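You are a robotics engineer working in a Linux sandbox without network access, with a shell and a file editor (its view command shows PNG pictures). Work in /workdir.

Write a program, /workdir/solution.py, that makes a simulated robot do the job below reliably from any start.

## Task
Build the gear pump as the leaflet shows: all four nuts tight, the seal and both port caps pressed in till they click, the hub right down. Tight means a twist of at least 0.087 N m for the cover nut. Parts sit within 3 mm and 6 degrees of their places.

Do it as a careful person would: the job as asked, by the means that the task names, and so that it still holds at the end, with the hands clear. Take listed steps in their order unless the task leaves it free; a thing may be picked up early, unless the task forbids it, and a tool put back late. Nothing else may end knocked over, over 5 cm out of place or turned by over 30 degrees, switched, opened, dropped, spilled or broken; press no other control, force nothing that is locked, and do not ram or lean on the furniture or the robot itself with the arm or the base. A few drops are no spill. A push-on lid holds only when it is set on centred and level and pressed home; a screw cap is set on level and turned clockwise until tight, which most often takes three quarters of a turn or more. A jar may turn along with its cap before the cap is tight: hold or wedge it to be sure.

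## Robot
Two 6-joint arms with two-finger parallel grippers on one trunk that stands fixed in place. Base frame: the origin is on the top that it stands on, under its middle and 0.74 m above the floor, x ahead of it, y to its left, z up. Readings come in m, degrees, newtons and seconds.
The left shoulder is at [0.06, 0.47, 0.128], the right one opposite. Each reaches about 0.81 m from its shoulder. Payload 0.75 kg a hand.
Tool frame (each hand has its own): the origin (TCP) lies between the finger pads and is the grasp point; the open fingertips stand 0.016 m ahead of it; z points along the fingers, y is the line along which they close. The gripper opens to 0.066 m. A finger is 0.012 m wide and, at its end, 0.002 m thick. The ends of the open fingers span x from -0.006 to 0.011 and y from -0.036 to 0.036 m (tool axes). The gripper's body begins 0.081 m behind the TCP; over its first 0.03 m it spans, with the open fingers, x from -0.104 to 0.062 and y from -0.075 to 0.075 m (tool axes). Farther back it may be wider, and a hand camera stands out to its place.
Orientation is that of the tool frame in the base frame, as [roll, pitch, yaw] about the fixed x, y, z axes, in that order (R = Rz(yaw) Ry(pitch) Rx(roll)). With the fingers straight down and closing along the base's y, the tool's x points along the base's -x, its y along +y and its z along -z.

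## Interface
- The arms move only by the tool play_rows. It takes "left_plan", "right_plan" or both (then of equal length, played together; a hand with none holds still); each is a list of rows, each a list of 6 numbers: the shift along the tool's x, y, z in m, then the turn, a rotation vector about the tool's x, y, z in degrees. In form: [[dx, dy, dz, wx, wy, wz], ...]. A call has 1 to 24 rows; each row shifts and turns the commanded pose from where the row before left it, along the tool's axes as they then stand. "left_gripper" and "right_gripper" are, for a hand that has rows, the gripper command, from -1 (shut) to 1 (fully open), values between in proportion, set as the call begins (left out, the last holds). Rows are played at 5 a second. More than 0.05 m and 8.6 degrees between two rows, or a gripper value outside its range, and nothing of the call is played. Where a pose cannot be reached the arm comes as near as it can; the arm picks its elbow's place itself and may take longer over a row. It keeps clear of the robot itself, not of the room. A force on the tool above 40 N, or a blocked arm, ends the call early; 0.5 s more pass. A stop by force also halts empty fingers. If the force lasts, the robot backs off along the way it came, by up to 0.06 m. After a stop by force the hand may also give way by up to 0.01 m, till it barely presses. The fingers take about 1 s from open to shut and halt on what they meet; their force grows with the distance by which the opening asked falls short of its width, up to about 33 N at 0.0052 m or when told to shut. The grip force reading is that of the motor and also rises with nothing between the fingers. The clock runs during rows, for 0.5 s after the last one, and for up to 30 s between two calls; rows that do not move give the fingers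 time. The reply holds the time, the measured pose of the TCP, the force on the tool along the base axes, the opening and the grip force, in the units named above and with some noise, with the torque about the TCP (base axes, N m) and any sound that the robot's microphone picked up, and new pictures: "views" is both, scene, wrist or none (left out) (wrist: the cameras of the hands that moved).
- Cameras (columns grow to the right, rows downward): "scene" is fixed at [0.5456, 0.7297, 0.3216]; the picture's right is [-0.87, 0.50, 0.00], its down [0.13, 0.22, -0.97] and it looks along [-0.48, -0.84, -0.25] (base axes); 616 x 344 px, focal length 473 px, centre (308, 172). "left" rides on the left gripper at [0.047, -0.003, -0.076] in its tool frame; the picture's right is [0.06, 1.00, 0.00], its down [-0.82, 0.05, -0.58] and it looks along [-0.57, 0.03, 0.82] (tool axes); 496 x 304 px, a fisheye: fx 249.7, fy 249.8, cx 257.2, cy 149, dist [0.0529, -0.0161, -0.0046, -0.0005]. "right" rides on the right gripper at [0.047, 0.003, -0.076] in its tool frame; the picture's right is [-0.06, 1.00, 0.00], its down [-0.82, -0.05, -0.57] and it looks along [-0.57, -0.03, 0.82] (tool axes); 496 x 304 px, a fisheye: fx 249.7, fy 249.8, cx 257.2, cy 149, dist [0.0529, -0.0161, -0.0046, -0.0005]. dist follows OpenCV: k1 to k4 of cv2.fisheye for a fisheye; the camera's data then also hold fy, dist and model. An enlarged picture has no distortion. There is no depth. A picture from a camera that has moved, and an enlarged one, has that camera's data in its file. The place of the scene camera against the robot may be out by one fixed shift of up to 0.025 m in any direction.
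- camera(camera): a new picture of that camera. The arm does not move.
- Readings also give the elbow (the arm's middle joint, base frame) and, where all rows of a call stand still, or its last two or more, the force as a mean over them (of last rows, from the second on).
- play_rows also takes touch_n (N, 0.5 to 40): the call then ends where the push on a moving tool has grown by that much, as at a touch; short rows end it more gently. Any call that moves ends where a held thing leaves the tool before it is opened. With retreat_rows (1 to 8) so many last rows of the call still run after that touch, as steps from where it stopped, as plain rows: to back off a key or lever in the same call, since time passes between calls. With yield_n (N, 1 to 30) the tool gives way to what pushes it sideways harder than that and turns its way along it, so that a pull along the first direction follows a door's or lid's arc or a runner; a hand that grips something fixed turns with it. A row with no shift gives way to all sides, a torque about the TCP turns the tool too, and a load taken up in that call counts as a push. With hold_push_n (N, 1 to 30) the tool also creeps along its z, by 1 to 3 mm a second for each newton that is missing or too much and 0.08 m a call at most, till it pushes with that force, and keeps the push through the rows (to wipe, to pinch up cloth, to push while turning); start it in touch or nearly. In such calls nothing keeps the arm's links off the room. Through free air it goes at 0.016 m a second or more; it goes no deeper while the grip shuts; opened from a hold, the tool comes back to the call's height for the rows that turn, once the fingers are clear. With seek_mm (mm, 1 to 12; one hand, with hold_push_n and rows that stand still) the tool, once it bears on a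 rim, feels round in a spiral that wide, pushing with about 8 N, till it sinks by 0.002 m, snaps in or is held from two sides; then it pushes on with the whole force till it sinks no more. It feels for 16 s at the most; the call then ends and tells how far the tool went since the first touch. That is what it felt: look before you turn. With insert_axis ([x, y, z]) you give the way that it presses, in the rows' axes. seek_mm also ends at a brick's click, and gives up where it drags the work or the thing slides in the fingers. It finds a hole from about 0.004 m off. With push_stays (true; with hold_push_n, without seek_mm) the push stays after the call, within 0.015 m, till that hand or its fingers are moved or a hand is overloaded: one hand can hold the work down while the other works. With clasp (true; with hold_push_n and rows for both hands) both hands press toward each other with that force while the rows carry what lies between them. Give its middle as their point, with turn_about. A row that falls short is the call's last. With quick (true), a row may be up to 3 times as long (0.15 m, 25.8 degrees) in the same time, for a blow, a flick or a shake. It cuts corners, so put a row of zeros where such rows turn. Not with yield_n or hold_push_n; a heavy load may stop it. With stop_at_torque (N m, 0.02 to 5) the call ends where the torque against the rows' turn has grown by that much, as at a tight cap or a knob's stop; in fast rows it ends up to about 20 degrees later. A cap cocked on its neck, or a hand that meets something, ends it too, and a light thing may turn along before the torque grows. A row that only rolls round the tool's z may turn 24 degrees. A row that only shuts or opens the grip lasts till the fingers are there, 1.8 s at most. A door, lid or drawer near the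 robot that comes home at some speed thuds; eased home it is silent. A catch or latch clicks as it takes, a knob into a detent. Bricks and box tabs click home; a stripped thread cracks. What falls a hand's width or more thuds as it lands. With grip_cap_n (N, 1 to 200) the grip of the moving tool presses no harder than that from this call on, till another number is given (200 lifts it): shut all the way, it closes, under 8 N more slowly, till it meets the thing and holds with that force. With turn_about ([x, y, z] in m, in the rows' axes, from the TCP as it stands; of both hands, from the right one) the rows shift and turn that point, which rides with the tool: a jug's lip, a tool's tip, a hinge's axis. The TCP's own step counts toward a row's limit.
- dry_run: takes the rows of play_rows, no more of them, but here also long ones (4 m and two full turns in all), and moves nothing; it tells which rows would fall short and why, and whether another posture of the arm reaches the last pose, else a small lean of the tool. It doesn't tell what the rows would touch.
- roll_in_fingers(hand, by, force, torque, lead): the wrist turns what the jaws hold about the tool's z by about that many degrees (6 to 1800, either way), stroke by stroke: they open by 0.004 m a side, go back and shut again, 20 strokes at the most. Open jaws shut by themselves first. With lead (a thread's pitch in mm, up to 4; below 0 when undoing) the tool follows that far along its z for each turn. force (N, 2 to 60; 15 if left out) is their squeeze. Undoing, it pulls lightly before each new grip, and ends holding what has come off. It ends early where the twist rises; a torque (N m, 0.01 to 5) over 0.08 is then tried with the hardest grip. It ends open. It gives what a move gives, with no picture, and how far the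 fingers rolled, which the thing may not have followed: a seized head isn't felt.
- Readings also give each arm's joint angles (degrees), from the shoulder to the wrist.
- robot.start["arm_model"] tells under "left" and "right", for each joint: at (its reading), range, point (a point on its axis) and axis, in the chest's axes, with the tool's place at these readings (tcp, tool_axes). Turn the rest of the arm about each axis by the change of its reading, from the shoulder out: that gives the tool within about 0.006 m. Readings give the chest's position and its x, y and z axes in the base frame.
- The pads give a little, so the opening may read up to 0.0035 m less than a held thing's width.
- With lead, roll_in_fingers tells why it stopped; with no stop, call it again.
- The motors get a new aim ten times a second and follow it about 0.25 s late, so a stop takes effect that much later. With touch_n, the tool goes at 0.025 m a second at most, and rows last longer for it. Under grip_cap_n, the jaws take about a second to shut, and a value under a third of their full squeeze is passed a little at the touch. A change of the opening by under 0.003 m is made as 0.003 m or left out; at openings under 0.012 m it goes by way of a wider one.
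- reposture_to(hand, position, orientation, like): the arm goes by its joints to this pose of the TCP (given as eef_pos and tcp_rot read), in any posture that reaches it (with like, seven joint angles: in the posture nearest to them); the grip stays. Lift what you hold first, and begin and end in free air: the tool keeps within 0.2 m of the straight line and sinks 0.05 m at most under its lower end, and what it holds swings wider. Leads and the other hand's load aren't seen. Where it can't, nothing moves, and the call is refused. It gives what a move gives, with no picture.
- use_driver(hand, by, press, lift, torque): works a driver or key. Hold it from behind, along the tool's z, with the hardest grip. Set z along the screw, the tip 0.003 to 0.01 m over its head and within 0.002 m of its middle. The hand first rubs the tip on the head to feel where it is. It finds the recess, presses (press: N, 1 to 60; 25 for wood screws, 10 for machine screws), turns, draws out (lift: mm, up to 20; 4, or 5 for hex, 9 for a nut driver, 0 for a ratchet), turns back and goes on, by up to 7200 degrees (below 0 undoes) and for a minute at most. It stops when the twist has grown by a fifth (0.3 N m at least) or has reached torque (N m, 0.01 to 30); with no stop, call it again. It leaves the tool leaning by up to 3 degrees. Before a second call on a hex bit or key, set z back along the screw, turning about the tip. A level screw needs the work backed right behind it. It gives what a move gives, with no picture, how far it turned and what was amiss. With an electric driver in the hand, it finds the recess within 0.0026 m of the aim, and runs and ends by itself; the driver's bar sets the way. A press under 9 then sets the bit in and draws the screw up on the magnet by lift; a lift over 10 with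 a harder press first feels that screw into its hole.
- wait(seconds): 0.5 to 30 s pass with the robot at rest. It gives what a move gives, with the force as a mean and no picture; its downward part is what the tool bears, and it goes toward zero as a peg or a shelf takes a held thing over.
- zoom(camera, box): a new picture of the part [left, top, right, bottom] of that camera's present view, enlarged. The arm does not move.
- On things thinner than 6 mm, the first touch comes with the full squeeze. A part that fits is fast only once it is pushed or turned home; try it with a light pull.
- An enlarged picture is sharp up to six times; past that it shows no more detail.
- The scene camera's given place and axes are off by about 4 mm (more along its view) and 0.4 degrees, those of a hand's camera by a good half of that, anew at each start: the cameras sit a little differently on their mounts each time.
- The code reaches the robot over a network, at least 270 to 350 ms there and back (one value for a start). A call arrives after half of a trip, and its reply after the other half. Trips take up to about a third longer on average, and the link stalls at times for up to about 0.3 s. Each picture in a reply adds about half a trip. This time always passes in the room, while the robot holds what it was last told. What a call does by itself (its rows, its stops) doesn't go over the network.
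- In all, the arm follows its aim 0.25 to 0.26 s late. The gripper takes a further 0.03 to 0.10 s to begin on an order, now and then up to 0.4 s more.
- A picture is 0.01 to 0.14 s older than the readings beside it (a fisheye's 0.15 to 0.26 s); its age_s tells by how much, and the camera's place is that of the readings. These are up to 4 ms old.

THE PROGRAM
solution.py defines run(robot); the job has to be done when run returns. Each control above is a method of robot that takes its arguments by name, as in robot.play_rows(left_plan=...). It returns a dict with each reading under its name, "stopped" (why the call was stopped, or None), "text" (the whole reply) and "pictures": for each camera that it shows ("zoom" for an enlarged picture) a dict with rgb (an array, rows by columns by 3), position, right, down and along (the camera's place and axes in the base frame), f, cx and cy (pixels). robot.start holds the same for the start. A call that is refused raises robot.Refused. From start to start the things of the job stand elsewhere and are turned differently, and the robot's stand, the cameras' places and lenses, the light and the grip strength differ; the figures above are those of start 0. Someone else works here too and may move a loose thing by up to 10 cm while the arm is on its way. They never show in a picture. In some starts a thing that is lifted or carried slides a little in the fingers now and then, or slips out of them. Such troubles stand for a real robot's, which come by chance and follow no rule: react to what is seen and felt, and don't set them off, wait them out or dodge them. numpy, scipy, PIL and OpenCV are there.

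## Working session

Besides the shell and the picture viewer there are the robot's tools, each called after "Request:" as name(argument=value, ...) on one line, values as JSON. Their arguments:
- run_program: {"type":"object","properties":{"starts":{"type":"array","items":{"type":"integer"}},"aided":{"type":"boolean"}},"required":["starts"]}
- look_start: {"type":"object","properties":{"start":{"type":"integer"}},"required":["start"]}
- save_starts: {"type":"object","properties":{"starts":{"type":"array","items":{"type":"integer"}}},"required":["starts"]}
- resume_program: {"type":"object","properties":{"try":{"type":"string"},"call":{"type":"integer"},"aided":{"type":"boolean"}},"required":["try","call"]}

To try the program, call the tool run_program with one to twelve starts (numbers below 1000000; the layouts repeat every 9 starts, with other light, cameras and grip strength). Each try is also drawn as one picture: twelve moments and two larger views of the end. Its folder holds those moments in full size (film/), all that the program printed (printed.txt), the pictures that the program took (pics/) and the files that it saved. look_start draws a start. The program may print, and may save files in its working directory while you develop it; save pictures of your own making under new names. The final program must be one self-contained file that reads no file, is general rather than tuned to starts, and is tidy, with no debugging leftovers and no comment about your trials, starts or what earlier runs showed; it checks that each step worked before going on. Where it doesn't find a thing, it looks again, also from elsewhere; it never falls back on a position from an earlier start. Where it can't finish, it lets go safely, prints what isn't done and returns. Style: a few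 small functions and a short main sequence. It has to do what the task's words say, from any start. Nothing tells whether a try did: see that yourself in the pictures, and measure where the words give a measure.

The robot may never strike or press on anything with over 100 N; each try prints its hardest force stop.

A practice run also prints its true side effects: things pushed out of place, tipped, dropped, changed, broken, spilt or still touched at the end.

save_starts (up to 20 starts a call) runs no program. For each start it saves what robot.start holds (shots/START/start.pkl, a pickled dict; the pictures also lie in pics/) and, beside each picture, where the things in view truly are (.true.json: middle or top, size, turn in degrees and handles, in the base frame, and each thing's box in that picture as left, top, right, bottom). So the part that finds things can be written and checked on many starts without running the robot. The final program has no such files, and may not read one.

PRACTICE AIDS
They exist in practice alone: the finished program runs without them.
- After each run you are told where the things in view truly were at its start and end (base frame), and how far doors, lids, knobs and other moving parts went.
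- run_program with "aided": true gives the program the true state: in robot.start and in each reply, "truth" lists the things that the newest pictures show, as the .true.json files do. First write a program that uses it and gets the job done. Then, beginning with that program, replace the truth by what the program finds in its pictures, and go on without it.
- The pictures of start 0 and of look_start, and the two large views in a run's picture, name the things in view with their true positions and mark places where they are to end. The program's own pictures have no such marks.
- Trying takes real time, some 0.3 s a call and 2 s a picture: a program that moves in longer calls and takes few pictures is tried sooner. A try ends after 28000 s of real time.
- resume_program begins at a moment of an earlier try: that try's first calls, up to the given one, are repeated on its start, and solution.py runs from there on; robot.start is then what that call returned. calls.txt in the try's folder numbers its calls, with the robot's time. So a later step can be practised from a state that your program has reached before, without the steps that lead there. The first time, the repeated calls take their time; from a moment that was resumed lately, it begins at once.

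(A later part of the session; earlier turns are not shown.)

```bash
cd /workdir && cat src/30_view.py src/50_survey.py
```

```text
# ---------------------------------------------------------------- seeing

def sample(image, pixels):
    pixels = pixels.astype(np.float32)
    return cv2.remap(image, pixels[..., 0], pixels[..., 1], cv2.INTER_LINEAR)


def gradients(rgb, blur):
    """The colour gradient's tensor, the level of its noise, and the edges' directions as doubled angles."""
    smooth = cv2.GaussianBlur(16 * np.sqrt(rgb.astype(np.float32)), (0, 0), blur)
    gx, gy = cv2.Sobel(smooth, -1, 1, 0) / 8, cv2.Sobel(smooth, -1, 0, 1) / 8
    xx, xy, yy = (gx * gx).sum(2), (2 * gx * gy).sum(2), (gy * gy).sum(2)
    noise = 1.5 + 4 * float(np.median(xx + yy))
    return np.dstack([xx, xy, yy]), noise, np.dstack([xx - yy, xy]) / (xx + yy + noise)[..., None]


class View:
    """An enlarged picture from a hand's camera, with the camera's pose and what stands in its way."""

    def __init__(self, picture, q, hand, screens):
        self.rgb, self.q, self.hand, self.screens = picture["rgb"], q, hand, list(screens)
        self.tool = self.camera = np.eye(4)
        self.focal, self.centre = picture["f"], np.array([picture["cx"], picture["cy"]]) - 0.5
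        self.tensor, self.noise, self.field = gradients(self.rgb, np.clip(self.focal / 900, 0.8, 1.6))

    def project(self, place, points):
        seen = apply(inv(self.camera) @ place, points)
        return self.focal * seen[..., :2] / seen[..., 2:].clip(min=1) + self.centre

    def scale(self, place):
        """Pixels per mm at that place."""
        return self.focal / max((inv(self.camera) @ place)[2, 3], 30)

    def shows(self, place, points):
        pixels = self.project(place, points)
        keep = ((pixels > 3) & (pixels < np.array(self.rgb.shape[1::-1]) - 4)).all(1)
        for screen, at in [(self.hand, self.tool), *self.screens]:
            keep[keep] = ~screen.hides(apply(inv(at), self.camera[:3, 3]), apply(inv(at) @ place, points[keep]))
        return keep

    def visible(self, shape, place):
        rows = shape.samples(apply(inv(place), self.camera[:3, 3]))
        return rows[self.shows(place, rows[:, :3])]

    def normals(self, place, rows):
        pixels = self.project(place, rows[:, :3])
        along = self.project(place, rows[:, :3] + 0.1 * rows[:, 3:]) - pixels
        return pixels, along[:, ::-1] * (1, -1) / (norm(along, axis=1)[:, None] + 1e-9)

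    def support(self, shape, place):
        """How well the picture bears out the shape at that place: about 0 for not at all, up to 1."""
        rows = self.visible(shape, place)
        if len(rows) < 12:
            return 0.0
        pixels, normal = self.normals(place, rows)
        return float((sample(self.field, pixels[None])[0] * doubled(normal)).sum(1).mean())

    def offsets(self, pixels, normal, width):
        """How far along each normal the picture's edges lie, and how much that counts."""
        steps = np.arange(-2.5 * width - 1, 2.5 * width + 1.01, 0.5)
        tensor = sample(self.tensor, pixels[:, None] + steps[:, None] * normal[:, None])
        across = (tensor * np.c_[normal[:, 0] ** 2, normal.prod(1), normal[:, 1] ** 2][:, None]).sum(2)
        strength = ((2 * across - tensor[..., 0] - tensor[..., 2]).clip(min=0)
                    / (tensor[..., 0] + tensor[..., 2] + self.noise))[:, 1:-1]
        ridge = cv2.blur(np.sqrt(across.clip(min=0)), (3, 1))
        before, here, after = ridge[:, :-2], ridge[:, 1:-1], ridge[:, 2:]
        peak = (here > before) & (here >= after)
        where = steps[1:-1] + peak * 0.25 * (before - after) / (before - 2 * here + after - 1e-9)
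        weight = peak * strength * here ** 0.5 * np.exp(-0.5 * (where / width) ** 2)
        total = weight.sum(1) + 1e-9
        return (weight * where).sum(1) / total, total / (total + 0.7)

    def fit(self, shape, place, spread, slack=1.0):
        """Fits the shape to the edges within slack mm. The spread says how far each of the six numbers may be off.

        Returns the place and the information matrix that the picture alone gives about it.
        """
        shift, prior = np.zeros(6), np.diag(1 / np.square(spread, dtype=float))
        information = np.zeros((6, 6))
        for width in np.r_[np.geomspace(max(slack * self.scale(place), 1.2), 1.0, 9), 1.0, 1.0, 1.0]:
            now = place @ pose(*shift)
            rows = self.visible(shape, now)
            if len(rows) < 12:
                break
            pixels, normal = self.normals(now, rows)
            offset, weight = self.offsets(pixels, normal, width)
            slopes = np.stack([((self.project(now @ pose(*step), rows[:, :3]) - pixels) * normal).sum(1) / 0.01
                               for step in 0.01 * np.eye(6)], 1)
            weighted = slopes.T * weight / width ** 2
            information = weighted @ slopes
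            shift += np.linalg.solve(information + prior, weighted @ offset - prior @ shift)
        return place @ pose(*shift), information

    def search(self, shape, place, reach, turns=(0,), step=1.0):
        """The best of the places within reach mm of the given one, in its plane and at these turns."""
        blurred = cv2.GaussianBlur(self.field, (0, 0), max(0.6 * step * self.scale(place), 0.5))
        ticks = np.arange(-reach, reach + 0.01, step)
        grid = np.array([(x, y, 0) for x in ticks for y in ticks])
        best, found = -np.inf, place
        for turn in turns:
            turned = place @ pose(wz=turn)
            rows = self.visible(shape, turned)
            if len(rows) < 12:
                continue
            rows = rows[np.unique(np.linspace(0, len(rows) - 1, 160).astype(int))]
            _, normal = self.normals(turned, rows)
            pixels = self.project(place, grid[:, None] + apply(pose(wz=turn), rows[:, :3]))
            score = (sample(blurred, pixels) * doubled(normal)).sum(2).mean(1)
            if score.max() > best:
                best, found = score.max(), place @ pose(*grid[score.argmax()], wz=turn)
        return found


def doubled(normal):
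    return np.c_[normal[:, 0] ** 2 - normal[:, 1] ** 2, 2 * normal.prod(1)]


def sweep(views, shape, height, centre, reach, count=3):
    """The likeliest places of an upright shape at that height within reach of the centre, by its largest flat face."""
    cell = np.clip(shape.radius / 20, 0.35, 2.0)
    levels = shape.edges[:, 2]
    face = levels[(abs(levels[:, None] - levels) < 1.6).dot(norm(shape.edges[:, :2], axis=1) ** 2).argmax()]
    rows = shape.edges[abs(levels - face) < 1.6]
    ticks = np.arange(-reach - shape.radius, reach + shape.radius, cell)
    grid = np.dstack([*np.meshgrid(ticks + centre[0], ticks + centre[1]), np.full((len(ticks),) * 2, height + face)])
    total, weights = 0, 1e-9
    for view in views:
        shown = view.shows(np.eye(4), grid.reshape(-1, 3)).reshape(grid.shape[:2])
        weight = cv2.erode(shown.astype(np.float32), np.ones((5, 5))) / norm(grid - view.camera[:3, 3], axis=2) ** 4 * 1e10
        smooth = cv2.GaussianBlur(view.rgb, (0, 0), max(0.4 * cell * view.scale(pose(*centre[:2], height)), 0.3))
        total = total + gradients(sample(smooth, view.project(np.eye(4), grid)), 0.7)[2] * weight[..., None]
        weights = weights + weight
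    field = cv2.GaussianBlur((total / weights[..., None]).astype(np.float32), (0, 0), 0.8)
    half = int(shape.radius / cell) + 2
    best, turns = np.full(grid.shape[:2], -1.0), np.zeros(grid.shape[:2])
    for turn in np.arange(0, max(shape.period, 1), 4):
        kernel = np.zeros((2 * half + 1, 2 * half + 1, 2), np.float32)
        spots = np.rint(apply(pose(wz=turn), rows[:, :3]) / cell).astype(int) + half
        np.add.at(kernel, (spots[:, 1], spots[:, 0]), doubled(apply(pose(wz=turn + 90), rows[:, 3:])) / len(rows))
        score = sum(cv2.filter2D(field[..., k], -1, kernel[..., k], borderType=cv2.BORDER_CONSTANT) for k in (0, 1))
        turns[score > best] = turn
        best = np.maximum(best, score)
    found = []
    for _ in range(count):
        spot = np.unravel_index(best.argmax(), best.shape)
        found.append((best[spot], pose(*grid[spot][:2], height, wz=turns[spot])))
        best[norm(grid - grid[spot], axis=2) < 0.6 * shape.radius] = -1
    return found


# ---------------------------------------------------------------- finding the fixed things

LOOSE = [6, 6, 6, 4, 4, 4]
CLOSE = [2, 2, 2, 1, 1, 2]
SURVEYS = [[(140, 330), (140, 170), (140, 30)], [(250, 280), (250, 120), (230, -30), (60, 240)]]


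def overview(arm, spots):
    """Pictures of this arm's half of the bench from high up."""
    views = []
    for x, y in spots:
        arm.travel(downward(x, arm.sign * y, 220, 90 * arm.sign), opening=OPEN)
        views.append(arm.look(pose(x, arm.sign * (y - 50)), 230))
    return views


def find_fingers(arm, views):
    for view in views:
        shape, bare = fingers(arm.opening)[0], view.hand
        arm.update(view).hand = shape
        place, information = view.fit(shape, view.tool, [4, 4, 4, 0.2, 0.2, 0.2], 4)
        if view.support(shape, place) > 0.75:
            arm.note(view, None, place, information)
        view.hand = bare
    return any(shape is None for _, shape, _, _ in arm.sightings)


def best_fit(view, shape, guesses, spread, reach):
    """Searches round each guess, and gives the support, place and information of the best fit."""
    fits = []
    for guess in guesses:
        turns = (-6, -3, 0, 3, 6) if shape.period else (0,)
        step = max(reach / 12, 0.4)
        place, information = view.fit(shape, view.search(shape, guess, reach, turns, step), spread, 2 * step)
        fits.append((view.support(shape, place), place, information))
    return max(fits, key=lambda fit: fit[0])


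def find_fixture(arm, views):
    """Finds the fixture with the arm still uncalibrated, and calibrates on it from close by."""
    fits = []
    for view in views:
        guesses = [place for _, place in sweep([view], FIXTURE, FIXTURE_Z, view.tool[:2, 3], 200, 2)]
        fits.append((*best_fit(view, FIXTURE, guesses, [9, 9, 12, 5, 5, 5], 15), view))
    support, place, information, view = max(fits, key=lambda fit: fit[0])
    if support < 0.5:
        return False
    place = place @ pose(wz=wrap(yaw(place), 180) - yaw(place))
    arm.note(view, FIXTURE, *view.fit(FIXTURE, place, LOOSE))
    for turn in (-40, 40, 0):
        arm.move(downward(*arm.places[FIXTURE][:2, 3], SAFE_Z - 10, 90 * arm.sign + turn) @ pose(x=25))
        view = arm.look(arm.places[FIXTURE], 90)
        support, place, information = best_fit(view, FIXTURE, [arm.places[FIXTURE]], LOOSE, 10)
        if support > 0.5:
            arm.note(view, FIXTURE, place, information)
    return True


def find_tray(arm, tray_shape, guesses):
    """Looks at each guess from close by, and keeps the tray's place if it is there with its contents."""
    for guess in guesses:
        back = arm.sign * (tray_shape.radius - 35)
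        arm.travel(downward(guess[0, 3], guess[1, 3] + back, SAFE_Z + 0.3 * tray_shape.radius, 90 * arm.sign))
        view = arm.look(guess, tray_shape.radius + 25)
        support, place, _ = best_fit(view, tray_shape, [guess], LOOSE, 10)
        contents, place = max(((np.mean([view.support(shape, way @ slot) for shape, slot in SLOTS[tray_shape]]), way)
                               for way in (place, place @ pose(wz=180))), key=lambda pair: pair[0])
        if support > 0.5 and contents > 0.2:
            arm.note(view, tray_shape, *view.fit(tray_shape, place, CLOSE))
            return view
    return None
```

```bash
cd /workdir && cat src/40_arm.py
```

```text
# ---------------------------------------------------------------- moving

TIP = 16.0
OPEN = 66.0
SAFE_Z = 120.0
STIFFNESS = np.array([0.75, 5.3, 4.3, 0.2, 1.2, 0.2])
LAG = np.array([[-0.3, -1.7, -0.9, 0.1, 0.0, -0.3], [0.3, -0.35, -0.3, 0.1, 0.0, 0.35]])
RUN_UP = np.array([0.6, 0.8, 1.0, 0.0, -1.8, 1.5])
JOINTS = [0, 1, 3, 4, 5, 6]


def downward(x, y, z, azimuth):
    """The tool pointing down with its fingertips at that point and its x axis at that azimuth."""
    return pose(x, y, z + TIP, wz=azimuth) @ pose(wx=180)


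class Arm:
    """One arm. Its readings are corrected by a calibration, and its commands allow for the joints' lag."""

    def __init__(self, robot, side):
        self.robot, self.side = robot, side
        self.sign = 1 if side == "left" else -1
        start = robot.start
        model, chest = start["arm_model"][side], frame(start["chest axes"], start["chest position"])
        self.q = self.goal = self.aim = self.rest = np.array(model["at"])[JOINTS]
        self.limits = np.array(model["range"])[JOINTS]
        self.pivots = apply(chest, np.array(model["point"])[JOINTS] * 1000)
        self.axes = np.array(model["axis"])[JOINTS] @ chest[:3, :3].T
        self.axes /= norm(self.axes, axis=1)[:, None]
        self.rest_tool = chest @ frame(model["tool_axes"], model["tcp"])
        self.lens = {key: value for key, value in start["pictures"][side].items() if key != "rgb"}
        camera = frame([self.lens[axis] for axis in ("right", "down", "along")], self.lens["position"])
        self.given_mount = self.mount = inv(self.rest_tool) @ camera
        self.offset, self.lift = np.zeros(6), 0.0
        self.way, self.trim = np.full(6, 0.5), np.zeros(6)
        self.sightings, self.places = [], {}
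        self.read(start)

    def forward(self, q):
        """The tool's pose at these joint angles, and its change with each of them."""
        chain, axes, pivots = np.eye(4), [], []
        for axis, pivot, angle in zip(self.axes, self.pivots, q - self.rest):
            axes.append(chain[:3, :3] @ axis)
            pivots.append(apply(chain, pivot))
            chain = chain @ pose(*pivot, *axis * angle) @ pose(*-pivot)
        tool = chain @ self.rest_tool
        return tool, np.vstack([np.radians(np.cross(axes, tool[:3, 3] - pivots)).T, np.transpose(axes)])

    def inverse(self, tool, q):
        q = np.array(q, float)
        for _ in range(40):
            now, slopes = self.forward(q)
            step = np.linalg.lstsq(slopes, np.r_[tool[:3, 3] - now[:3, 3], unpose(tool @ inv(now))[3:]], rcond=1e-4)[0]
            q += step / max(1, abs(step).max() / 25)
            if abs(step).max() < 1e-3:
                break
        q[5] = wrap(q[5])
        return q

    def joints_for(self, tool):
        return self.inverse(pose(z=-self.lift) @ tool, self.q + self.offset) - self.offset

    def true_pose(self, q):
        return pose(z=self.lift) @ self.forward(q + self.offset)[0]

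    @property
    def tool(self):
        return self.true_pose(self.q)

    def lag(self, q):
        """How far the command has to lead each joint, going the way it last went."""
        reach = norm((self.forward(q)[0][:3, 3] - self.pivots[1])[:2])
        return (LAG[0] + self.way * (LAG[1] - LAG[0])) * [1, reach / 490, 1, 1, 1, 1] + self.trim

    def read(self, reply):
        self.reply = reply
        turn = Rotation.from_euler("xyz", reply[f"{self.side}_tcp_rot"], degrees=True).as_matrix()
        angles = np.array(reply[f"{self.side}_joint angles"])[JOINTS]
        self.q = self.inverse(frame(turn.T, reply[f"{self.side}_eef_pos"]), angles)
        self.opening = 1000 * reply[f"{self.side}_gripper_width"]

    def resync(self):
        """Makes the robot's own command a known one again, where the tool now is."""
        self.goal, self.way = self.q, np.full(6, 0.5)
        self.aim = self.q + self.lag(self.q)
        tool = self.forward(self.aim)[0]
        self.read(self.robot.reposture_to(
            hand=self.side, position=(tool[:3, 3] / 1000).tolist(), like=np.insert(self.aim, 2, 0).tolist(),
            orientation=Rotation.from_matrix(tool[:3, :3]).as_euler("xyz", degrees=True).tolist()))

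    def play(self, aims, opening=None, **options):
        """Plays one row to each of these commanded joint angles."""
        if opening is not None:
            options[f"{self.side}_gripper"] = float(np.clip(2 * opening / OPEN - 1, -1, 1))
        for first in range(0, len(aims), 24):
            tools = [self.forward(q)[0] for q in [self.aim, *aims[first:first + 24]]]
            rows = [(unpose(inv(a) @ b) / [1000, 1000, 1000, 1, 1, 1]).tolist() for a, b in zip(tools, tools[1:])]
            self.read(self.robot.play_rows(**{f"{self.side}_plan": rows}, **options))
            self.aim = aims[first:first + 24][-1]
            reason = self.reply["stopped"]
            if reason:
                self.resync()
                raise Trouble(f"the {self.side} arm was stopped: {reason}")

    def grip(self, opening, **options):
        self.play([self.aim], opening, **options)

    def course(self, end, pace):
        """The commands that take the tool on a straight line to these joint angles, easing in and out."""
        start, self.goal = self.goal, end
        self.way = np.where(abs(end - start) > 0.15, end > start, self.way)
        a, b = self.forward(start)[0], self.forward(end)[0]
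        turn = max(norm(unpose(inv(a) @ b)[3:]), abs(end[5] - start[5]) + abs(end[0] - start[0]))
        count = int(np.ceil(1.35 * max(norm(b[:3, 3] - a[:3, 3]) / pace, turn / 8))) + 1
        time = np.arange(1, count + 1) / count
        aims = []
        for share in time - 0.3 * np.sin(2 * np.pi * time) / (2 * np.pi):
            q = start + share * (end - start)
            tool = self.forward(q)[0]
            tool[:3, 3] = a[:3, 3] + share * (b[:3, 3] - a[:3, 3])
            q = self.inverse(tool, q)
            aims.append(q + self.lag(q))
        return aims

    def move(self, *tools, pace=30.0, push=0.0, opening=None):
        """Goes through these poses at pace mm a row, and at the last presses down with push newtons."""
        aims = [aim for tool in tools for aim in self.course(self.joints_for(tool), pace)]
        give = np.degrees(self.forward(self.goal)[1][2]) / 1000 / STIFFNESS
        aims += [aims[-1] - force * give for force in np.linspace(0, push, 1 + int(push / 3))]
        self.play(aims, opening)

    def miss(self, tool, hang=0.0):
        """How far the point that hangs that far below the fingertips is from its place at this pose."""
        return apply(self.tool - tool, (0, 0, TIP + hang))

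    def arrive(self, tool, hang=0.0, tolerance=0.7):
        """Comes down to the pose with every joint moving the same way each time, till it is met closely."""
        goal = self.joints_for(tool)
        for attempt in range(6):
            aims = self.course(goal - RUN_UP, 15) + self.course(goal, 2.5)
            self.play(aims + aims[-1:])
            miss = self.miss(tool, hang)
            if norm(miss * (1, 1, 0.5)) < tolerance * (1 + attempt / 5):
                break
            self.trim += 0.6 * (goal - self.q).clip(-0.8, 0.8)

    def travel(self, tool, hang=0.0, opening=None):
        """Goes up, across in front of the trunk and down. What the hand holds hangs that far below the fingertips."""
        height = SAFE_Z + TIP + hang
        here, there = [pose(z=max(height - end[2, 3], 0)) @ end for end in (self.tool, tool)]
        stops = [here] if here[2, 3] > self.tool[2, 3] + 1 else []
        back, front = sorted((here, there), key=lambda end: end[0, 3])
        if back[0, 3] < 100 and front[0, 3] - back[0, 3] > 40:
            stops.append(pose(x=0.8 * (front[0, 3] - back[0, 3])) @ back)
        if there[2, 3] > tool[2, 3] + 1:
            stops.append(there)
        self.move(*stops, tool, opening=opening)

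    def look(self, place, radius, screens=()):
        """An enlarged picture of what lies within radius mm of that place."""
        seen = inv(self.tool @ self.mount) @ place[:, 3]
        half = min(radius / seen[2], 0.7)
        corners = np.array([seen[:2] / seen[2] + np.multiply(side, half) for side in four(1, 1)])
        lens = self.lens
        matrix = np.array([[lens["f"], 0, lens["cx"]], [0, lens["fy"], lens["cy"]], [0, 0, 1]])
        pixels = cv2.fisheye.distortPoints(corners[None], matrix, np.array(lens["dist"], float))[0]
        low, high = np.sort(pixels, 0)[1].clip(0, (470, 280)), np.sort(pixels, 0)[2].clip(24, (496, 304))
        picture = self.robot.zoom(camera=self.side, box=[int(v) for v in (*low, *high)])["pictures"]["zoom"]
        return self.update(View(picture, self.q, fingers(self.opening)[1], screens))

    def update(self, view):
        """Places a view's camera by the present calibration."""
        view.tool = self.true_pose(view.q)
        view.camera = view.tool @ self.mount
        return view

    def note(self, view, shape, place, information):
        """Keeps a sighting of a fixed thing (of the fingers, if the shape is None) and calibrates anew."""
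        variance = inv(information + 1e-4 * np.eye(6)) + np.diag(np.square([0.15, 0.15, 0.2, 0.12, 0.12, 0.08]))
        self.sightings.append((view.q, shape, inv(view.camera) @ place, np.linalg.cholesky(inv(variance)).T))
        if shape:
            self.places.setdefault(shape, level(place))
        self.calibrate()

    def calibrate(self):
        """Finds the joints' offsets, the camera's mount and the fixed things' places that explain all sightings."""
        things = list(self.places)
        heights = [FIXTURE_Z if shape is FIXTURE else 0 for shape in things]

        def misfit(x):
            self.offset, self.mount, self.lift = x[:6], self.given_mount @ pose(*x[6:12]), x[12]
            spots = x[13:].reshape(-1, 4)
            self.places = {shape: pose(*spot[:3], wz=spot[3]) for shape, spot in zip(things, spots)}
            rows = [x[:13] / np.repeat([3, 2.5, 0.3, 4], [6, 3, 3, 1]), (spots[:, 2] - heights) / 1.5]
            for q, shape, seen, weight in self.sightings:
                expected = inv(self.true_pose(q)) @ self.places[shape] if shape else np.eye(4)
                rows.append(weight @ unpose(inv(self.mount @ seen) @ expected))
            return np.concatenate(rows)

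        guess = [self.offset, unpose(inv(self.given_mount) @ self.mount), [self.lift]]
        x = np.concatenate(guess + [[*place[:3, 3], yaw(place)] for place in self.places.values()])
        for _ in range(2):
            rest = misfit(x)
            slopes = np.stack([misfit(x + step) - rest for step in 0.01 * np.eye(len(x))], 1) / 0.01
            step = np.zeros(len(x))
            for robust in (0, 0.25, 0.25, 0.25):
                weighted = slopes.T / np.sqrt(1 + robust * (rest + slopes @ step) ** 2)
                step = -np.linalg.solve(weighted @ slopes, weighted @ rest)
            x = x + step
        self.misfit = misfit(x)
```

```bash
cd /workdir && cat dev/harness.py dev/ub.py dev/u2.py dev/u3.py dev/u4.py dev/u5.py dev/u6.py
```

```text
# ---------------------------------------------------------------- dev harness
import pickle as _pk, time as _tm, traceback as _tb, base64 as _b64, zlib as _zl
np.set_printoptions(precision=2,suppress=True,linewidth=200)
LOG=[];EV=[];TXT=[]
def say(*a): TXT.append(' '.join(str(np.round(x,2)) if isinstance(x,(float,np.ndarray,np.floating)) else str(x) for x in a))
def sname(s): return next((k for k,v in globals().items() if v is s and k.isupper()),'fingers' if s is not None else 'None')
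class Spy:
    def __init__(s,r): s._r=r;s.start=r.start;s.Refused=r.Refused;s.n=0;s.clock=r.start.get('clock',0)
    def __getattr__(s,k):
        def f(**kw):
            s.n+=1
            try: r=getattr(s._r,k)(**kw)
            except s.Refused as e: say('REFUSED',k,e);LOG.append(dict(call=k,kw=kw,n=s.n,refused=str(e)));raise
            LOG.append(dict(call=k,kw=kw,n=s.n,r=r));s.clock=r.get('clock',s.clock)
            if k not in('zoom','camera','dry_run'):
                ex=[l for l in r['text'].split('\n') if not l.startswith(('clock','left_','right_','chest','left joints','right joints'))]
                if ex: say('   #',s.n,k,' | '.join(ex)[:400])
            return r
        return f
def _wrap(cls,name,after):
    f=getattr(cls,name)
    def g(self,*a,**k):
        r=f(self,*a,**k);after(self,r,*a,**k);return r
    setattr(cls,name,g)
def _rep(arm,tag,T,k):
    e=arm.miss(T);R=arm.reply;h=arm.side
    say(f'  {arm.robot.n} t{arm.robot.clock} {h[0]} {tag}',np.round(apply(T,(0,0,16)),1),'err',np.round(e,1),np.round(unpose(arm.tool@inv(T))[3:],1),'F',R[h+'_force'],'w',round(arm.opening,1),{a:b for a,b in k.items() if a in('push',)} or '')
    EV.append(dict(ev='move',tag=tag,n=arm.robot.n,side=h,goal=arm.goal,q=arm.q,aim=arm.aim,way=arm.way,k=k,T=T,tool=arm.tool))
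def _moved(arm,r,*tools,**k): _rep(arm,'mv',tools[-1],k)
def _arrived(arm,r,tool,*a,**k): _rep(arm,'ARR',tool,k)
def _gripped(arm,r,o,**k): say(f'  {arm.robot.n} grip {o:.1f} -> w {arm.opening:.1f} f',arm.reply[arm.side+'_grasp_force'],np.round(apply(arm.tool,(0,0,16)),1))
_wrap(Arm,'arrive',_arrived);_wrap(Arm,'grip',_gripped)
def _looked(arm,v,*a,**k):
    v.n=arm.robot.n;say(f'  {v.n} look f{v.focal:.0f}');EV.append(dict(ev='look',n=v.n,side=arm.side,camera=v.camera,tool=v.tool,q=v.q,opening=arm.opening,at=a[0],screens=[(sname(s),p) for s,p in v.screens]))
def _fitted(v,r,shape,place,spread,slack=1.0):
    if sname(shape)=='fingers': return
    EV.append(dict(ev='fit',n=v.n,shape=sname(shape),guess=place,place=r[0],spread=spread,slack=slack,camera=v.camera,tool=v.tool,opening=getattr(v,'opening',66),screens=[(sname(s),p) for s,p in v.screens]))
    say(f'    fit@{v.n}',sname(shape),np.round(unpose(r[0]),1),'d',np.round(unpose(inv(place)@r[0]),1),'sup',v.support(shape,r[0]))
def _noted(arm,r,*a): say('    cal',arm.offset,unpose(inv(arm.given_mount)@arm.mount),float(arm.lift),'last',np.round(arm.misfit[-6:],1),'rms',float(arm.misfit.std()))
_wrap(Arm,'move',_moved);_wrap(Arm,'look',_looked);_wrap(View,'fit',_fitted);_wrap(Arm,'note',_noted)
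_l0=Arm.look
def _l1(arm,*a,**k):
    v=_l0(arm,*a,**k);v.opening=arm.opening;return v
Arm.look=_l1
import io as _io
STATE=None;SNAPS={}
class _P(_pk.Pickler):
    def persistent_id(s,o):
        if o is SPY: return 'SPY'
        if type(o).__name__ in('Shape','Part'):
            n=sname(o);return n if n!='fingers' else None
        if isinstance(o,type) and o.__name__ in('Arm','View','Shape','Part','Job'): return o.__name__
class _U(_pk.Unpickler):
    def persistent_load(s,n): return globals()[n]
def snap(obj):
    b=_io.BytesIO();_P(b).dump(obj);SNAPS[SPY.n]=_zl.compress(b.getvalue());say('SNAP',SPY.n)
def restore(): return _U(_io.BytesIO(_zl.decompress(STATE['snap']))).load() if STATE and STATE.get('snap') else None
def dump():
    _pk.dump(dict(log=LOG,ev=EV,start=SPY.start,snaps=SNAPS),open('log.pkl','wb'));open('trace.txt','w').write('\n'.join(TXT)+'\n')
def run(robot):
    global SPY,STATE
    SPY=Spy(robot);t=_tm.time()
    if robot.start['clock']>0:
        STATE=_pk.loads(_zl.decompress(_b64.b64decode(STATE_B64)));SPY.n=STATE['n']
        SPY.start=dict(STATE['start'],**{k:v for k,v in robot.start.items() if k not in('pictures','arm_model')})
    try: main(SPY)
    except Exception: print(_tb.format_exc()[-900:]);say(_tb.format_exc())
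    finally: print('calls',SPY.n,'clock',SPY.clock,'real',round(_tm.time()-t));dump()
PAD_X=2.0
@dataclass
class Part:
    name:str
    shape:Shape
    width:float
    tips:float
def grasp(part,place,az): return downward(*place[:2,3],place[2,3]+part.tips,az)@pose(x=-PAD_X*(part.shape is not NUT))
def turned(arm,seat,held,per):
    d=wrap(90*arm.sign-yaw(seat@inv(held)));return seat@pose(wz=d if per==0 else per*round(d/per))
def around(arm,place,S,R=20,h=22):
    for t in(-70,0,70):
        arm.travel(downward(*place[:2,3],place[2,3]+S.top+h,90*arm.sign+t),opening=OPEN) if t<0 else arm.move(downward(*place[:2,3],place[2,3]+S.top+h,90*arm.sign+t))
        v=arm.look(place@pose(z=S.top/2),R);best_fit(v,S,[place],[3,3,.5,.2,.2,8],4)
def mid(part,place): return place@pose(z=part.shape.top/2)
def pick(arm,part,guess,az=None):
    say('PICK',part.name);S=part.shape;flat=part.width>50
    azi=lambda p:(az if az is not None else 90*arm.sign+(wrap(yaw(p),180) if flat else 0))
    arm.travel(pose(z=S.top-part.tips+25)@grasp(part,guess,azi(guess)),opening=OPEN)
    R=max(S.radius,S.top/2)+12
    v=arm.look(mid(part,guess),R)
    sup,place,_=best_fit(v,S,[guess],[3,3,3 if flat else .3,0.2,0.2,8],6)
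    if sup<0.4: raise Trouble('not there')
    tool=grasp(part,place,azi(place))
    arm.grip(min(part.width+14,OPEN))
    arm.arrive(pose(z=S.top+3-part.tips)@tool,tolerance=1.0)
    arm.move(tool,pace=3)
    v=arm.look(mid(part,place),R);v.fit(S,place,[1,1,0.3,0.2,0.2,3])
    arm.grip(0)
    held=inv(arm.tool)@place;say('held',unpose(pose(wx=180)@held))
    h=pose(wx=180)@held;u=unpose(h);held=pose(wx=180)@pose(h[0,3],0,h[2,3])@pose(wy=np.degrees(np.arctan2(h[0,2],h[2,2])))@pose(wz=90*round(yaw(h)/90) if flat else yaw(h))
    say('held',unpose(pose(wx=180)@held))
    v=arm.look(mid(part,arm.tool@held),R);v.fit(S,arm.tool@held,[1,1,0.5,1,1,3])
    arm.move(pose(z=25)@tool,pace=4)
    v=arm.look(mid(part,arm.tool@held),R);v.fit(S,arm.tool@held,[1,1,0.5,1,1,3])
    return held
def insert(arm,part,held,seat,mouth,stop,stack,push=0):
    say('INSERT',part.name);S=part.shape;R=max(S.radius,S.top/2)+12
    at=lambda h,dx=0,dy=0:pose(dx,dy,h)@seat@inv(held)
    arm.travel(at(max(mouth+15,30)),part.tips)
    v=arm.look(mid(part,arm.tool@held),R);v.fit(S,arm.tool@held,[1,1,0.5,1,1,3])
    v=arm.look(arm.places[FIXTURE],90,stack+[(S,arm.tool@held)]);v.fit(FIXTURE,arm.places[FIXTURE],[1,1,1,.3,.3,.5],1.5)
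    for dx,dy in [(0,0)]+list(polar(1.3,np.array([0,120,240,60,180,300]))):
        arm.arrive(at(mouth+2,dx,dy),part.tips)
        arm.move(at(mouth-6,dx,dy),pace=1.5)
        if arm.miss(at(mouth-6))[2]<2: break
        arm.look(mid(part,arm.tool@held),R)
        arm.move(at(mouth+4),pace=4)
    else: raise Trouble('no')
    h=mouth-6
    while h>stop:
        h=max(h-10,stop);arm.move(at(h),pace=2.5)
    if push: arm.move(at(stop),push=push)
    say('part at',unpose(inv(arm.places[FIXTURE])@arm.tool@held))
    arm.look(mid(part,arm.tool@held),R)
    if push: arm.move(arm.tool)
    arm.grip(min(part.width+8,OPEN))
    arm.move(pose(z=SAFE_Z-10+16-at(0)[2,3])@at(0),pace=10)
    stack.append((S,seat));return
    v=arm.look(arm.places[FIXTURE],80,stack);p,_=v.fit(S,seat,[.3,.3,3,1,1,3],2);say('seen',unpose(inv(arm.places[FIXTURE])@p))
    stack.append((S,seat));v.screens=stack;v.fit(FIXTURE,arm.places[FIXTURE],[1,1,1,.3,.3,.5],1.5)
PAD_X=2.0
@dataclass
class Part:
    name:str
    shape:Shape
    width:float
    tips:float
def grasp(part,place,az): return downward(*place[:2,3],place[2,3]+part.tips,az)@pose(x=-PAD_X)
def mid(part,place): return place@pose(z=part.shape.top/2)
def pick(arm,part,guess,az=None):
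    say('PICK',part.name);S=part.shape;flat=part.width>50
    azi=lambda p:(90*arm.sign+(wrap(yaw(p),180) if flat else 0))
    arm.travel(pose(z=S.top-part.tips+25)@grasp(part,guess,azi(guess)),opening=OPEN)
    R=max(S.radius,S.top/2)+12
    v=arm.look(mid(part,guess),R)
    sup,place,_=best_fit(v,S,[guess],[3,3,0.3,0.2,0.2,8],6)
    if sup<0.4: raise Trouble('not there')
    tool=grasp(part,place,azi(place))
    arm.grip(min(part.width+14,OPEN))
    arm.arrive(pose(z=S.top+3-part.tips)@tool,tolerance=1.0)
    arm.move(tool,pace=3)
    v=arm.look(mid(part,place),R);v.fit(S,place,[1,1,0.3,0.2,0.2,3])
    arm.grip(0)
    held=inv(arm.tool)@place;say('held',unpose(pose(wx=180)@held))
    h=pose(wx=180)@held;u=unpose(h);held=pose(wx=180)@pose(h[0,3],0,h[2,3])@pose(wy=np.degrees(np.arctan2(h[0,2],h[2,2])))@pose(wz=90*round(yaw(h)/90) if flat else yaw(h))
    say('held',unpose(pose(wx=180)@held))
    v=arm.look(mid(part,arm.tool@held),R);v.fit(S,arm.tool@held,[1,1,0.5,1,1,3])
    arm.move(pose(z=25)@tool,pace=4)
    v=arm.look(mid(part,arm.tool@held),R);v.fit(S,arm.tool@held,[1,1,0.5,1,1,3])
    return held
def insert(arm,part,held,seat,mouth,stop,stack,push=0):
    say('INSERT',part.name);S=part.shape;R=max(S.radius,S.top/2)+12
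    at=lambda h,dx=0,dy=0:pose(dx,dy,h)@seat@inv(held)
    arm.travel(at(max(mouth+15,30)),part.tips)
    v=arm.look(mid(part,arm.tool@held),R);v.fit(S,arm.tool@held,[1,1,0.5,1,1,3])
    v=arm.look(arm.places[FIXTURE],90,stack+[(S,arm.tool@held)]);v.fit(FIXTURE,arm.places[FIXTURE],[1,1,1,.3,.3,.5],1.5)
    for dx,dy in [(0,0)]+list(polar(1.3,np.array([0,120,240,60,180,300]))):
        arm.arrive(at(mouth+2,dx,dy),part.tips)
        arm.move(at(mouth-6,dx,dy),pace=1.5)
        if arm.miss(at(mouth-6))[2]<2: break
        arm.look(mid(part,arm.tool@held),R)
        arm.move(at(mouth+4),pace=4)
    else: raise Trouble('no')
    h=mouth-6
    while h>stop:
        h=max(h-10,stop);arm.move(at(h),pace=2.5)
    if push: arm.move(at(stop),push=push)
    say('part at',unpose(inv(arm.places[FIXTURE])@arm.tool@held))
    arm.look(mid(part,arm.tool@held),R)
    if push: arm.move(arm.tool)
    arm.grip(min(part.width+8,OPEN))
    arm.move(pose(z=SAFE_Z-10+16-at(0)[2,3])@at(0),pace=10)
    arm.move(downward(*arm.places[FIXTURE][:2,3],SAFE_Z-10,90*arm.sign)@pose(x=25),opening=OPEN)
    v=arm.look(arm.places[FIXTURE],80,stack);p,_=v.fit(S,seat,[.3,.3,3,1,1,3],2);say('seen',unpose(inv(arm.places[FIXTURE])@p))
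    stack.append((S,seat));v.screens=stack;v.fit(FIXTURE,arm.places[FIXTURE],[1,1,1,.3,.3,.5],1.5)
def main(robot):
    arm=Arm(robot,'right');arm.resync()
    vs=overview(arm,SURVEYS[0]);print(find_fingers(arm,vs),find_fixture(arm,vs));vs=[arm.update(v) for v in vs]
    find_tray(arm,GEAR_TRAY,[p for s,p in sweep(vs,GEAR_TRAY,0,(130,-190),230,2)]);vs=[arm.update(v) for v in vs]
    pl=sweep(vs,PLATE,16,(170,-200),200,3);ca=sweep(vs,CASE,0,(170,-200),200,3)
    say([(round(s,2),unpose(p).round()) for s,p in pl],[(round(s,2),unpose(p).round()) for s,p in ca])
    F=arm.places[FIXTURE];G=arm.places[GEAR_TRAY];sl=SLOTS[GEAR_TRAY];stack=[]
    dowel,plate,case,drive,idler=Part('dowel',DOWEL,8,32),Part('plate',PLATE,56,-1),Part('case',CASE,56,4),Part('drive',DRIVE,12,48),Part('idler',IDLER,12,36)
    def turned(seat,held,per): # keep the natural azimuth
        d=wrap(-90-yaw(seat@inv(held)));return seat@pose(wz=d if per==0 else per*round(d/per))
    for k in(0,1):
        held=pick(arm,dowel,G@sl[k][1]);insert(arm,dowel,held,turned(F@pose((-1)**k*DOWEL_X,0,-10),held,0),10,0,stack,10)
    held=pick(arm,plate,pl[0][1]);insert(arm,plate,held,turned(F,held,180),63,2,stack)
    held=pick(arm,case,ca[0][1]);insert(arm,case,held,turned(F@pose(z=4),held,180),59,0,stack,5)
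    held=pick(arm,drive,G@sl[2][1]);seat=turned(F@pose(0,-GEAR_Y,-10),held,30);insert(arm,drive,held,seat,20,0,stack,5)
    held=pick(arm,idler,G@sl[3][1]);insert(arm,idler,held,turned(F@pose(0,GEAR_Y,-10,wz=15),held,30),20,5,stack)
    held=pick(arm,plate,pl[1][1]);insert(arm,plate,held,turned(F@pose(z=24),held,180),47,2,stack)
    arm.travel(downward(300,-430,200,-90))
FIXTURE=Shape([FIXTURE.edges[FIXTURE.edges[:,2]!=0]],[(x,y,2.86,28,62) for x,y in STUDS],[prism(four(28,47),-20,27)],period=180)
def main(robot):
    arm=Arm(robot,'left');arm.resync()
    vs=overview(arm,SURVEYS[0]);print(find_fingers(arm,vs),find_fixture(arm,vs));vs=[arm.update(v) for v in vs]
    tv=find_tray(arm,NUT_TRAY,[p for s,p in sweep(vs,NUT_TRAY,0,(130,190),230,2)]);vs=[arm.update(v) for v in vs]
    co=sweep(vs,COVER,0,(50,200),180,3);hu=sweep(vs,HUB,0,(50,250),180,3);G=arm.places[NUT_TRAY];nu=sweep([arm.update(tv)],NUT,G[2,3]+8,G[:2,3],100,6)
    for l in(co,hu,nu): say([(round(float(s),2),unpose(p).round()[[0,1,5]].tolist()) for s,p in l])
    F=arm.places[FIXTURE];sl=SLOTS[NUT_TRAY];stack=[(PLATE,F@pose(z=24)),(CASE,F@pose(z=4))]
    cover,washer,nut=Part('cover',COVER,56,4),Part('washer',WASHER,17,-1),Part('nut',NUT,10,1.5)
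    around(arm,hu[0][1],HUB,24);around(arm,G@sl[0][1],WASHER,14);around(arm,nu[0][1],NUT,14)
    held=pick(arm,cover,co[0][1]);insert(arm,cover,held,F@pose(z=28),43,0,stack,5)
    around(arm,F@pose(z=28),COVER,60,40)
    for k in range(4):
        held=pick(arm,washer,G@sl[k][1]);insert(arm,washer,held,turned(arm,F@pose(*STUDS[k],48),held,0),15,3,stack)
    snap((arm,nu,hu,stack))
    p=nu[0][1];held=pick(arm,nut,p,90+wrap(yaw(p),60));seat=turned(arm,F@pose(*STUDS[0],51),held,0)
    at=lambda h:pose(z=h)@seat@inv(held)
    arm.travel(at(25));arm.look(arm.tool@held,16);arm.arrive(at(14));arm.move(at(8),pace=1);arm.look(arm.tool@held,16)
    snap((arm,nu,hu,stack,held,seat))
    for k in range(3):
        r=robot.roll_in_fingers(hand='left',by=1800,force=15,torque=0.12,lead=1);arm.read(r);say(unpose(inv(F)@arm.tool@held),arm.opening,r['left_force']);arm.look(seat@pose(z=8),20)
FIXTURE=Shape([FIXTURE.edges[FIXTURE.edges[:,2]!=0]],[(x,y,2.86,28,62) for x,y in STUDS],[prism(four(28,47),-20,27)],period=180)
def roll(arm,by,opening=None,step=20,wait=0,**k):
    n=int(np.ceil(abs(by)/step));rows=[[0]*6]*wait+[[0,0,0,0,0,by/n]]*n+[[0]*6]
    if opening is not None: k['left_gripper']=float(np.clip(2*opening/OPEN-1,-1,1))
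    q0=arm.q[5];arm.read(arm.robot.play_rows(left_plan=rows,**k));d=np.array([0,0,0,0,0,arm.dir*by]);arm.aim=arm.aim+d;arm.goal=arm.goal+d
    r=arm.reply;say(arm.robot.n,r['clock'],'roll',by,'got',arm.q[5]-q0,'lag',arm.aim[5]-arm.q[5],'w',arm.opening,'gf',r['left_grasp_force'],'T',r['left_wrist_torque'][2],'Fz',r['left_force'][2],'tip',apply(inv(arm.places[FIXTURE])@arm.tool,(0,0,16)).round(1),[(round(t['centre'][2]*1e3),t['yaw']) for t in r.get('truth',[]) if t['name']=='cover nut' and t['centre'][2]>.05],r['stopped'] or '')
def main(robot):
    arm,nu,hu,stack,held,seat=restore();arm.read(robot.start);F=arm.places[FIXTURE]
    arm.dir=np.sign(arm.axes[5]@arm.rest_tool[:3,2]);say('dir',arm.dir,arm.q)
    arm.grip(18)
    T=downward(*seat[:2,3],F[2,3]+54,60);arm.move(pose(z=2)@T,T,pace=2);arm.way=np.full(6,.5);arm.play([arm.goal+arm.lag(arm.goal)]*2)
    for k in range(2):
        roll(arm,-180);arm.grip(0,grip_cap_n=200);roll(arm,180);arm.grip(18)
    roll(arm,-180);arm.grip(0);roll(arm,120);arm.grip(18);roll(arm,-120);arm.grip(0);snap((arm,nu,hu,stack,held,seat))
    roll(arm,30)
    for k in range(26):
        roll(arm,3)
        if arm.reply['stopped']: break
    arm.look(seat@pose(z=8),20)
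FIXTURE=Shape([FIXTURE.edges[FIXTURE.edges[:,2]!=0]],[(x,y,2.86,28,62) for x,y in STUDS],[prism(four(28,47),-20,47)],period=180)
def pressin(arm,part,held,seat,mouth):
    say('INSERT',part.name);at=lambda h:pose(z=h)@seat@inv(held);F=arm.places[FIXTURE]
    arm.travel(at(45),part.tips);v=arm.look(mid(part,arm.tool@held),22);v.fit(part.shape,arm.tool@held,[1,1,.5,1,1,3])
    arm.arrive(at(mouth+3),part.tips)
    h=mouth+3
    while h>-4:
        h-=3;arm.move(at(h),pace=1.5)
        if arm.miss(at(h))[2]>2: break
    for f in(4,8,12,16,20,25,30):
        z=(inv(seat)@arm.tool@held)[2,3];arm.move(at(z-.5),push=f);say('   foot',(inv(F)@arm.tool@held)[2,3],[(t['name'],t['foot_top_z']) for t in arm.reply.get('truth',[]) if t['name'][-3:] in('cap','eal','hub') and abs(t['centre'][0]-.115)<.02])
    arm.look(mid(part,arm.tool@held),26);arm.move(arm.tool);arm.grip(part.width+6);arm.move(at(50),pace=8);arm.grip(OPEN);arm.look(seat,45)
def main(robot):
    left,nu,hu,stack,held,seat=restore();left.read(robot.start);left.grip(18);left.move(pose(z=60)@left.tool,pace=8);left.travel(downward(300,430,200,90))
    arm=Arm(robot,'right');arm.resync()
    vs=overview(arm,SURVEYS[0]);print(find_fingers(arm,vs),find_fixture(arm,vs));vs=[arm.update(v) for v in vs]
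    for tr in(GEAR_TRAY,CAP_TRAY): find_tray(arm,tr,[p for s,p in sweep(vs,tr,0,(130,-150),230,2)]);vs=[arm.update(v) for v in vs]
    F=arm.places[FIXTURE];C=arm.places[CAP_TRAY];G=arm.places[GEAR_TRAY]
    red,blue,seal=Part('red',RED_CAP,15.6,9),Part('blue',BLUE_CAP,17.8,9),Part('seal',SEAL,22,10)
    for p,P in((red,C@SLOTS[CAP_TRAY][0][1]),(blue,C@SLOTS[CAP_TRAY][1][1]),(seal,G@SLOTS[GEAR_TRAY][4][1])): around(arm,P,p.shape,18)
    snap((left,arm,hu))
    for p,P,x,y,mouth,z in((red,C@SLOTS[CAP_TRAY][0][1],-PORT_X,PORT_Y,7,42),(blue,C@SLOTS[CAP_TRAY][1][1],PORT_X,PORT_Y,7,42),(seal,G@SLOTS[GEAR_TRAY][4][1],0,-GEAR_Y,32,40)):
        held=pick(arm,p,P);pressin(arm,p,held,turned(arm,F@pose(x,y,z),held,0),mouth)
    arm.travel(downward(300,-430,200,-90));snap((left,arm,hu))
def touch(arm,x,y,z):
    arm.grip(0);arm.travel(downward(x,y,z+25,90*arm.sign));arm.arrive(downward(x,y,z+6,90*arm.sign));arm.move(downward(x,y,z-1,90*arm.sign),pace=1,push=4);say('TOUCH',apply(arm.tool,(0,0,16))[2]-z);arm.move(downward(x,y,z+30,90*arm.sign),pace=5)
def main(robot):
    arm=Arm(robot,'right');arm.resync()
    vs=overview(arm,SURVEYS[0]);print(find_fingers(arm,vs),find_fixture(arm,vs));vs=[arm.update(v) for v in vs]
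    for tr in(GEAR_TRAY,CAP_TRAY): find_tray(arm,tr,[p for s,p in sweep(vs,tr,0,(130,-150),230,2)]);vs=[arm.update(v) for v in vs]
    F=arm.places[FIXTURE];C=arm.places[CAP_TRAY];G=arm.places[GEAR_TRAY]
    for S,P in((RED_CAP,C@SLOTS[CAP_TRAY][0][1]),(BLUE_CAP,C@SLOTS[CAP_TRAY][1][1]),(SEAL,G@SLOTS[GEAR_TRAY][4][1]),(DOWEL,G@SLOTS[GEAR_TRAY][1][1]),(IDLER,G@SLOTS[GEAR_TRAY][3][1]),(DRIVE,G@SLOTS[GEAR_TRAY][2][1])): around(arm,P,S,max(S.radius,S.top/2)+8)
    around(arm,C,CAP_TRAY,62,70)
    touch(arm,*(F@pose(0,-30))[:3,3]);touch(arm,*(G@pose(0,32,18))[:3,3]);touch(arm,*(C@pose(0,0,14))[:3,3])
    arm.travel(downward(300,-430,200,-90))
    arm=Arm(robot,'left');arm.resync()
    vs=overview(arm,SURVEYS[0]);print(find_fingers(arm,vs),find_fixture(arm,vs));vs=[arm.update(v) for v in vs]
    find_tray(arm,NUT_TRAY,[p for s,p in sweep(vs,NUT_TRAY,0,(130,190),230,2)]);F=arm.places[FIXTURE]
    touch(arm,*(F@pose(0,30))[:3,3]);touch(arm,*(arm.places[NUT_TRAY]@pose(-15,46,8))[:3,3])
    # where the mast stops the hand
    for p,az in(((-39,118,4),65),((-39,118,4),90),((-26,144,4),90),((-39,118,120),65),((97,-23,85),30),((97,52,85),30),((97,52,85),0),((97,52,85),-30),((97,-23,85),-30)):
        T=downward(*p,az);arm.travel(downward(p[0],max(p[1],200) if p[0]<50 else p[1],130,90)) 
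        d=unpose(inv(arm.forward(arm.aim)[0])@T)/[1000,1000,1000,1,1,1];say(p,az,robot.dry_run(left_plan=[d.tolist()])['text'][:300])
```

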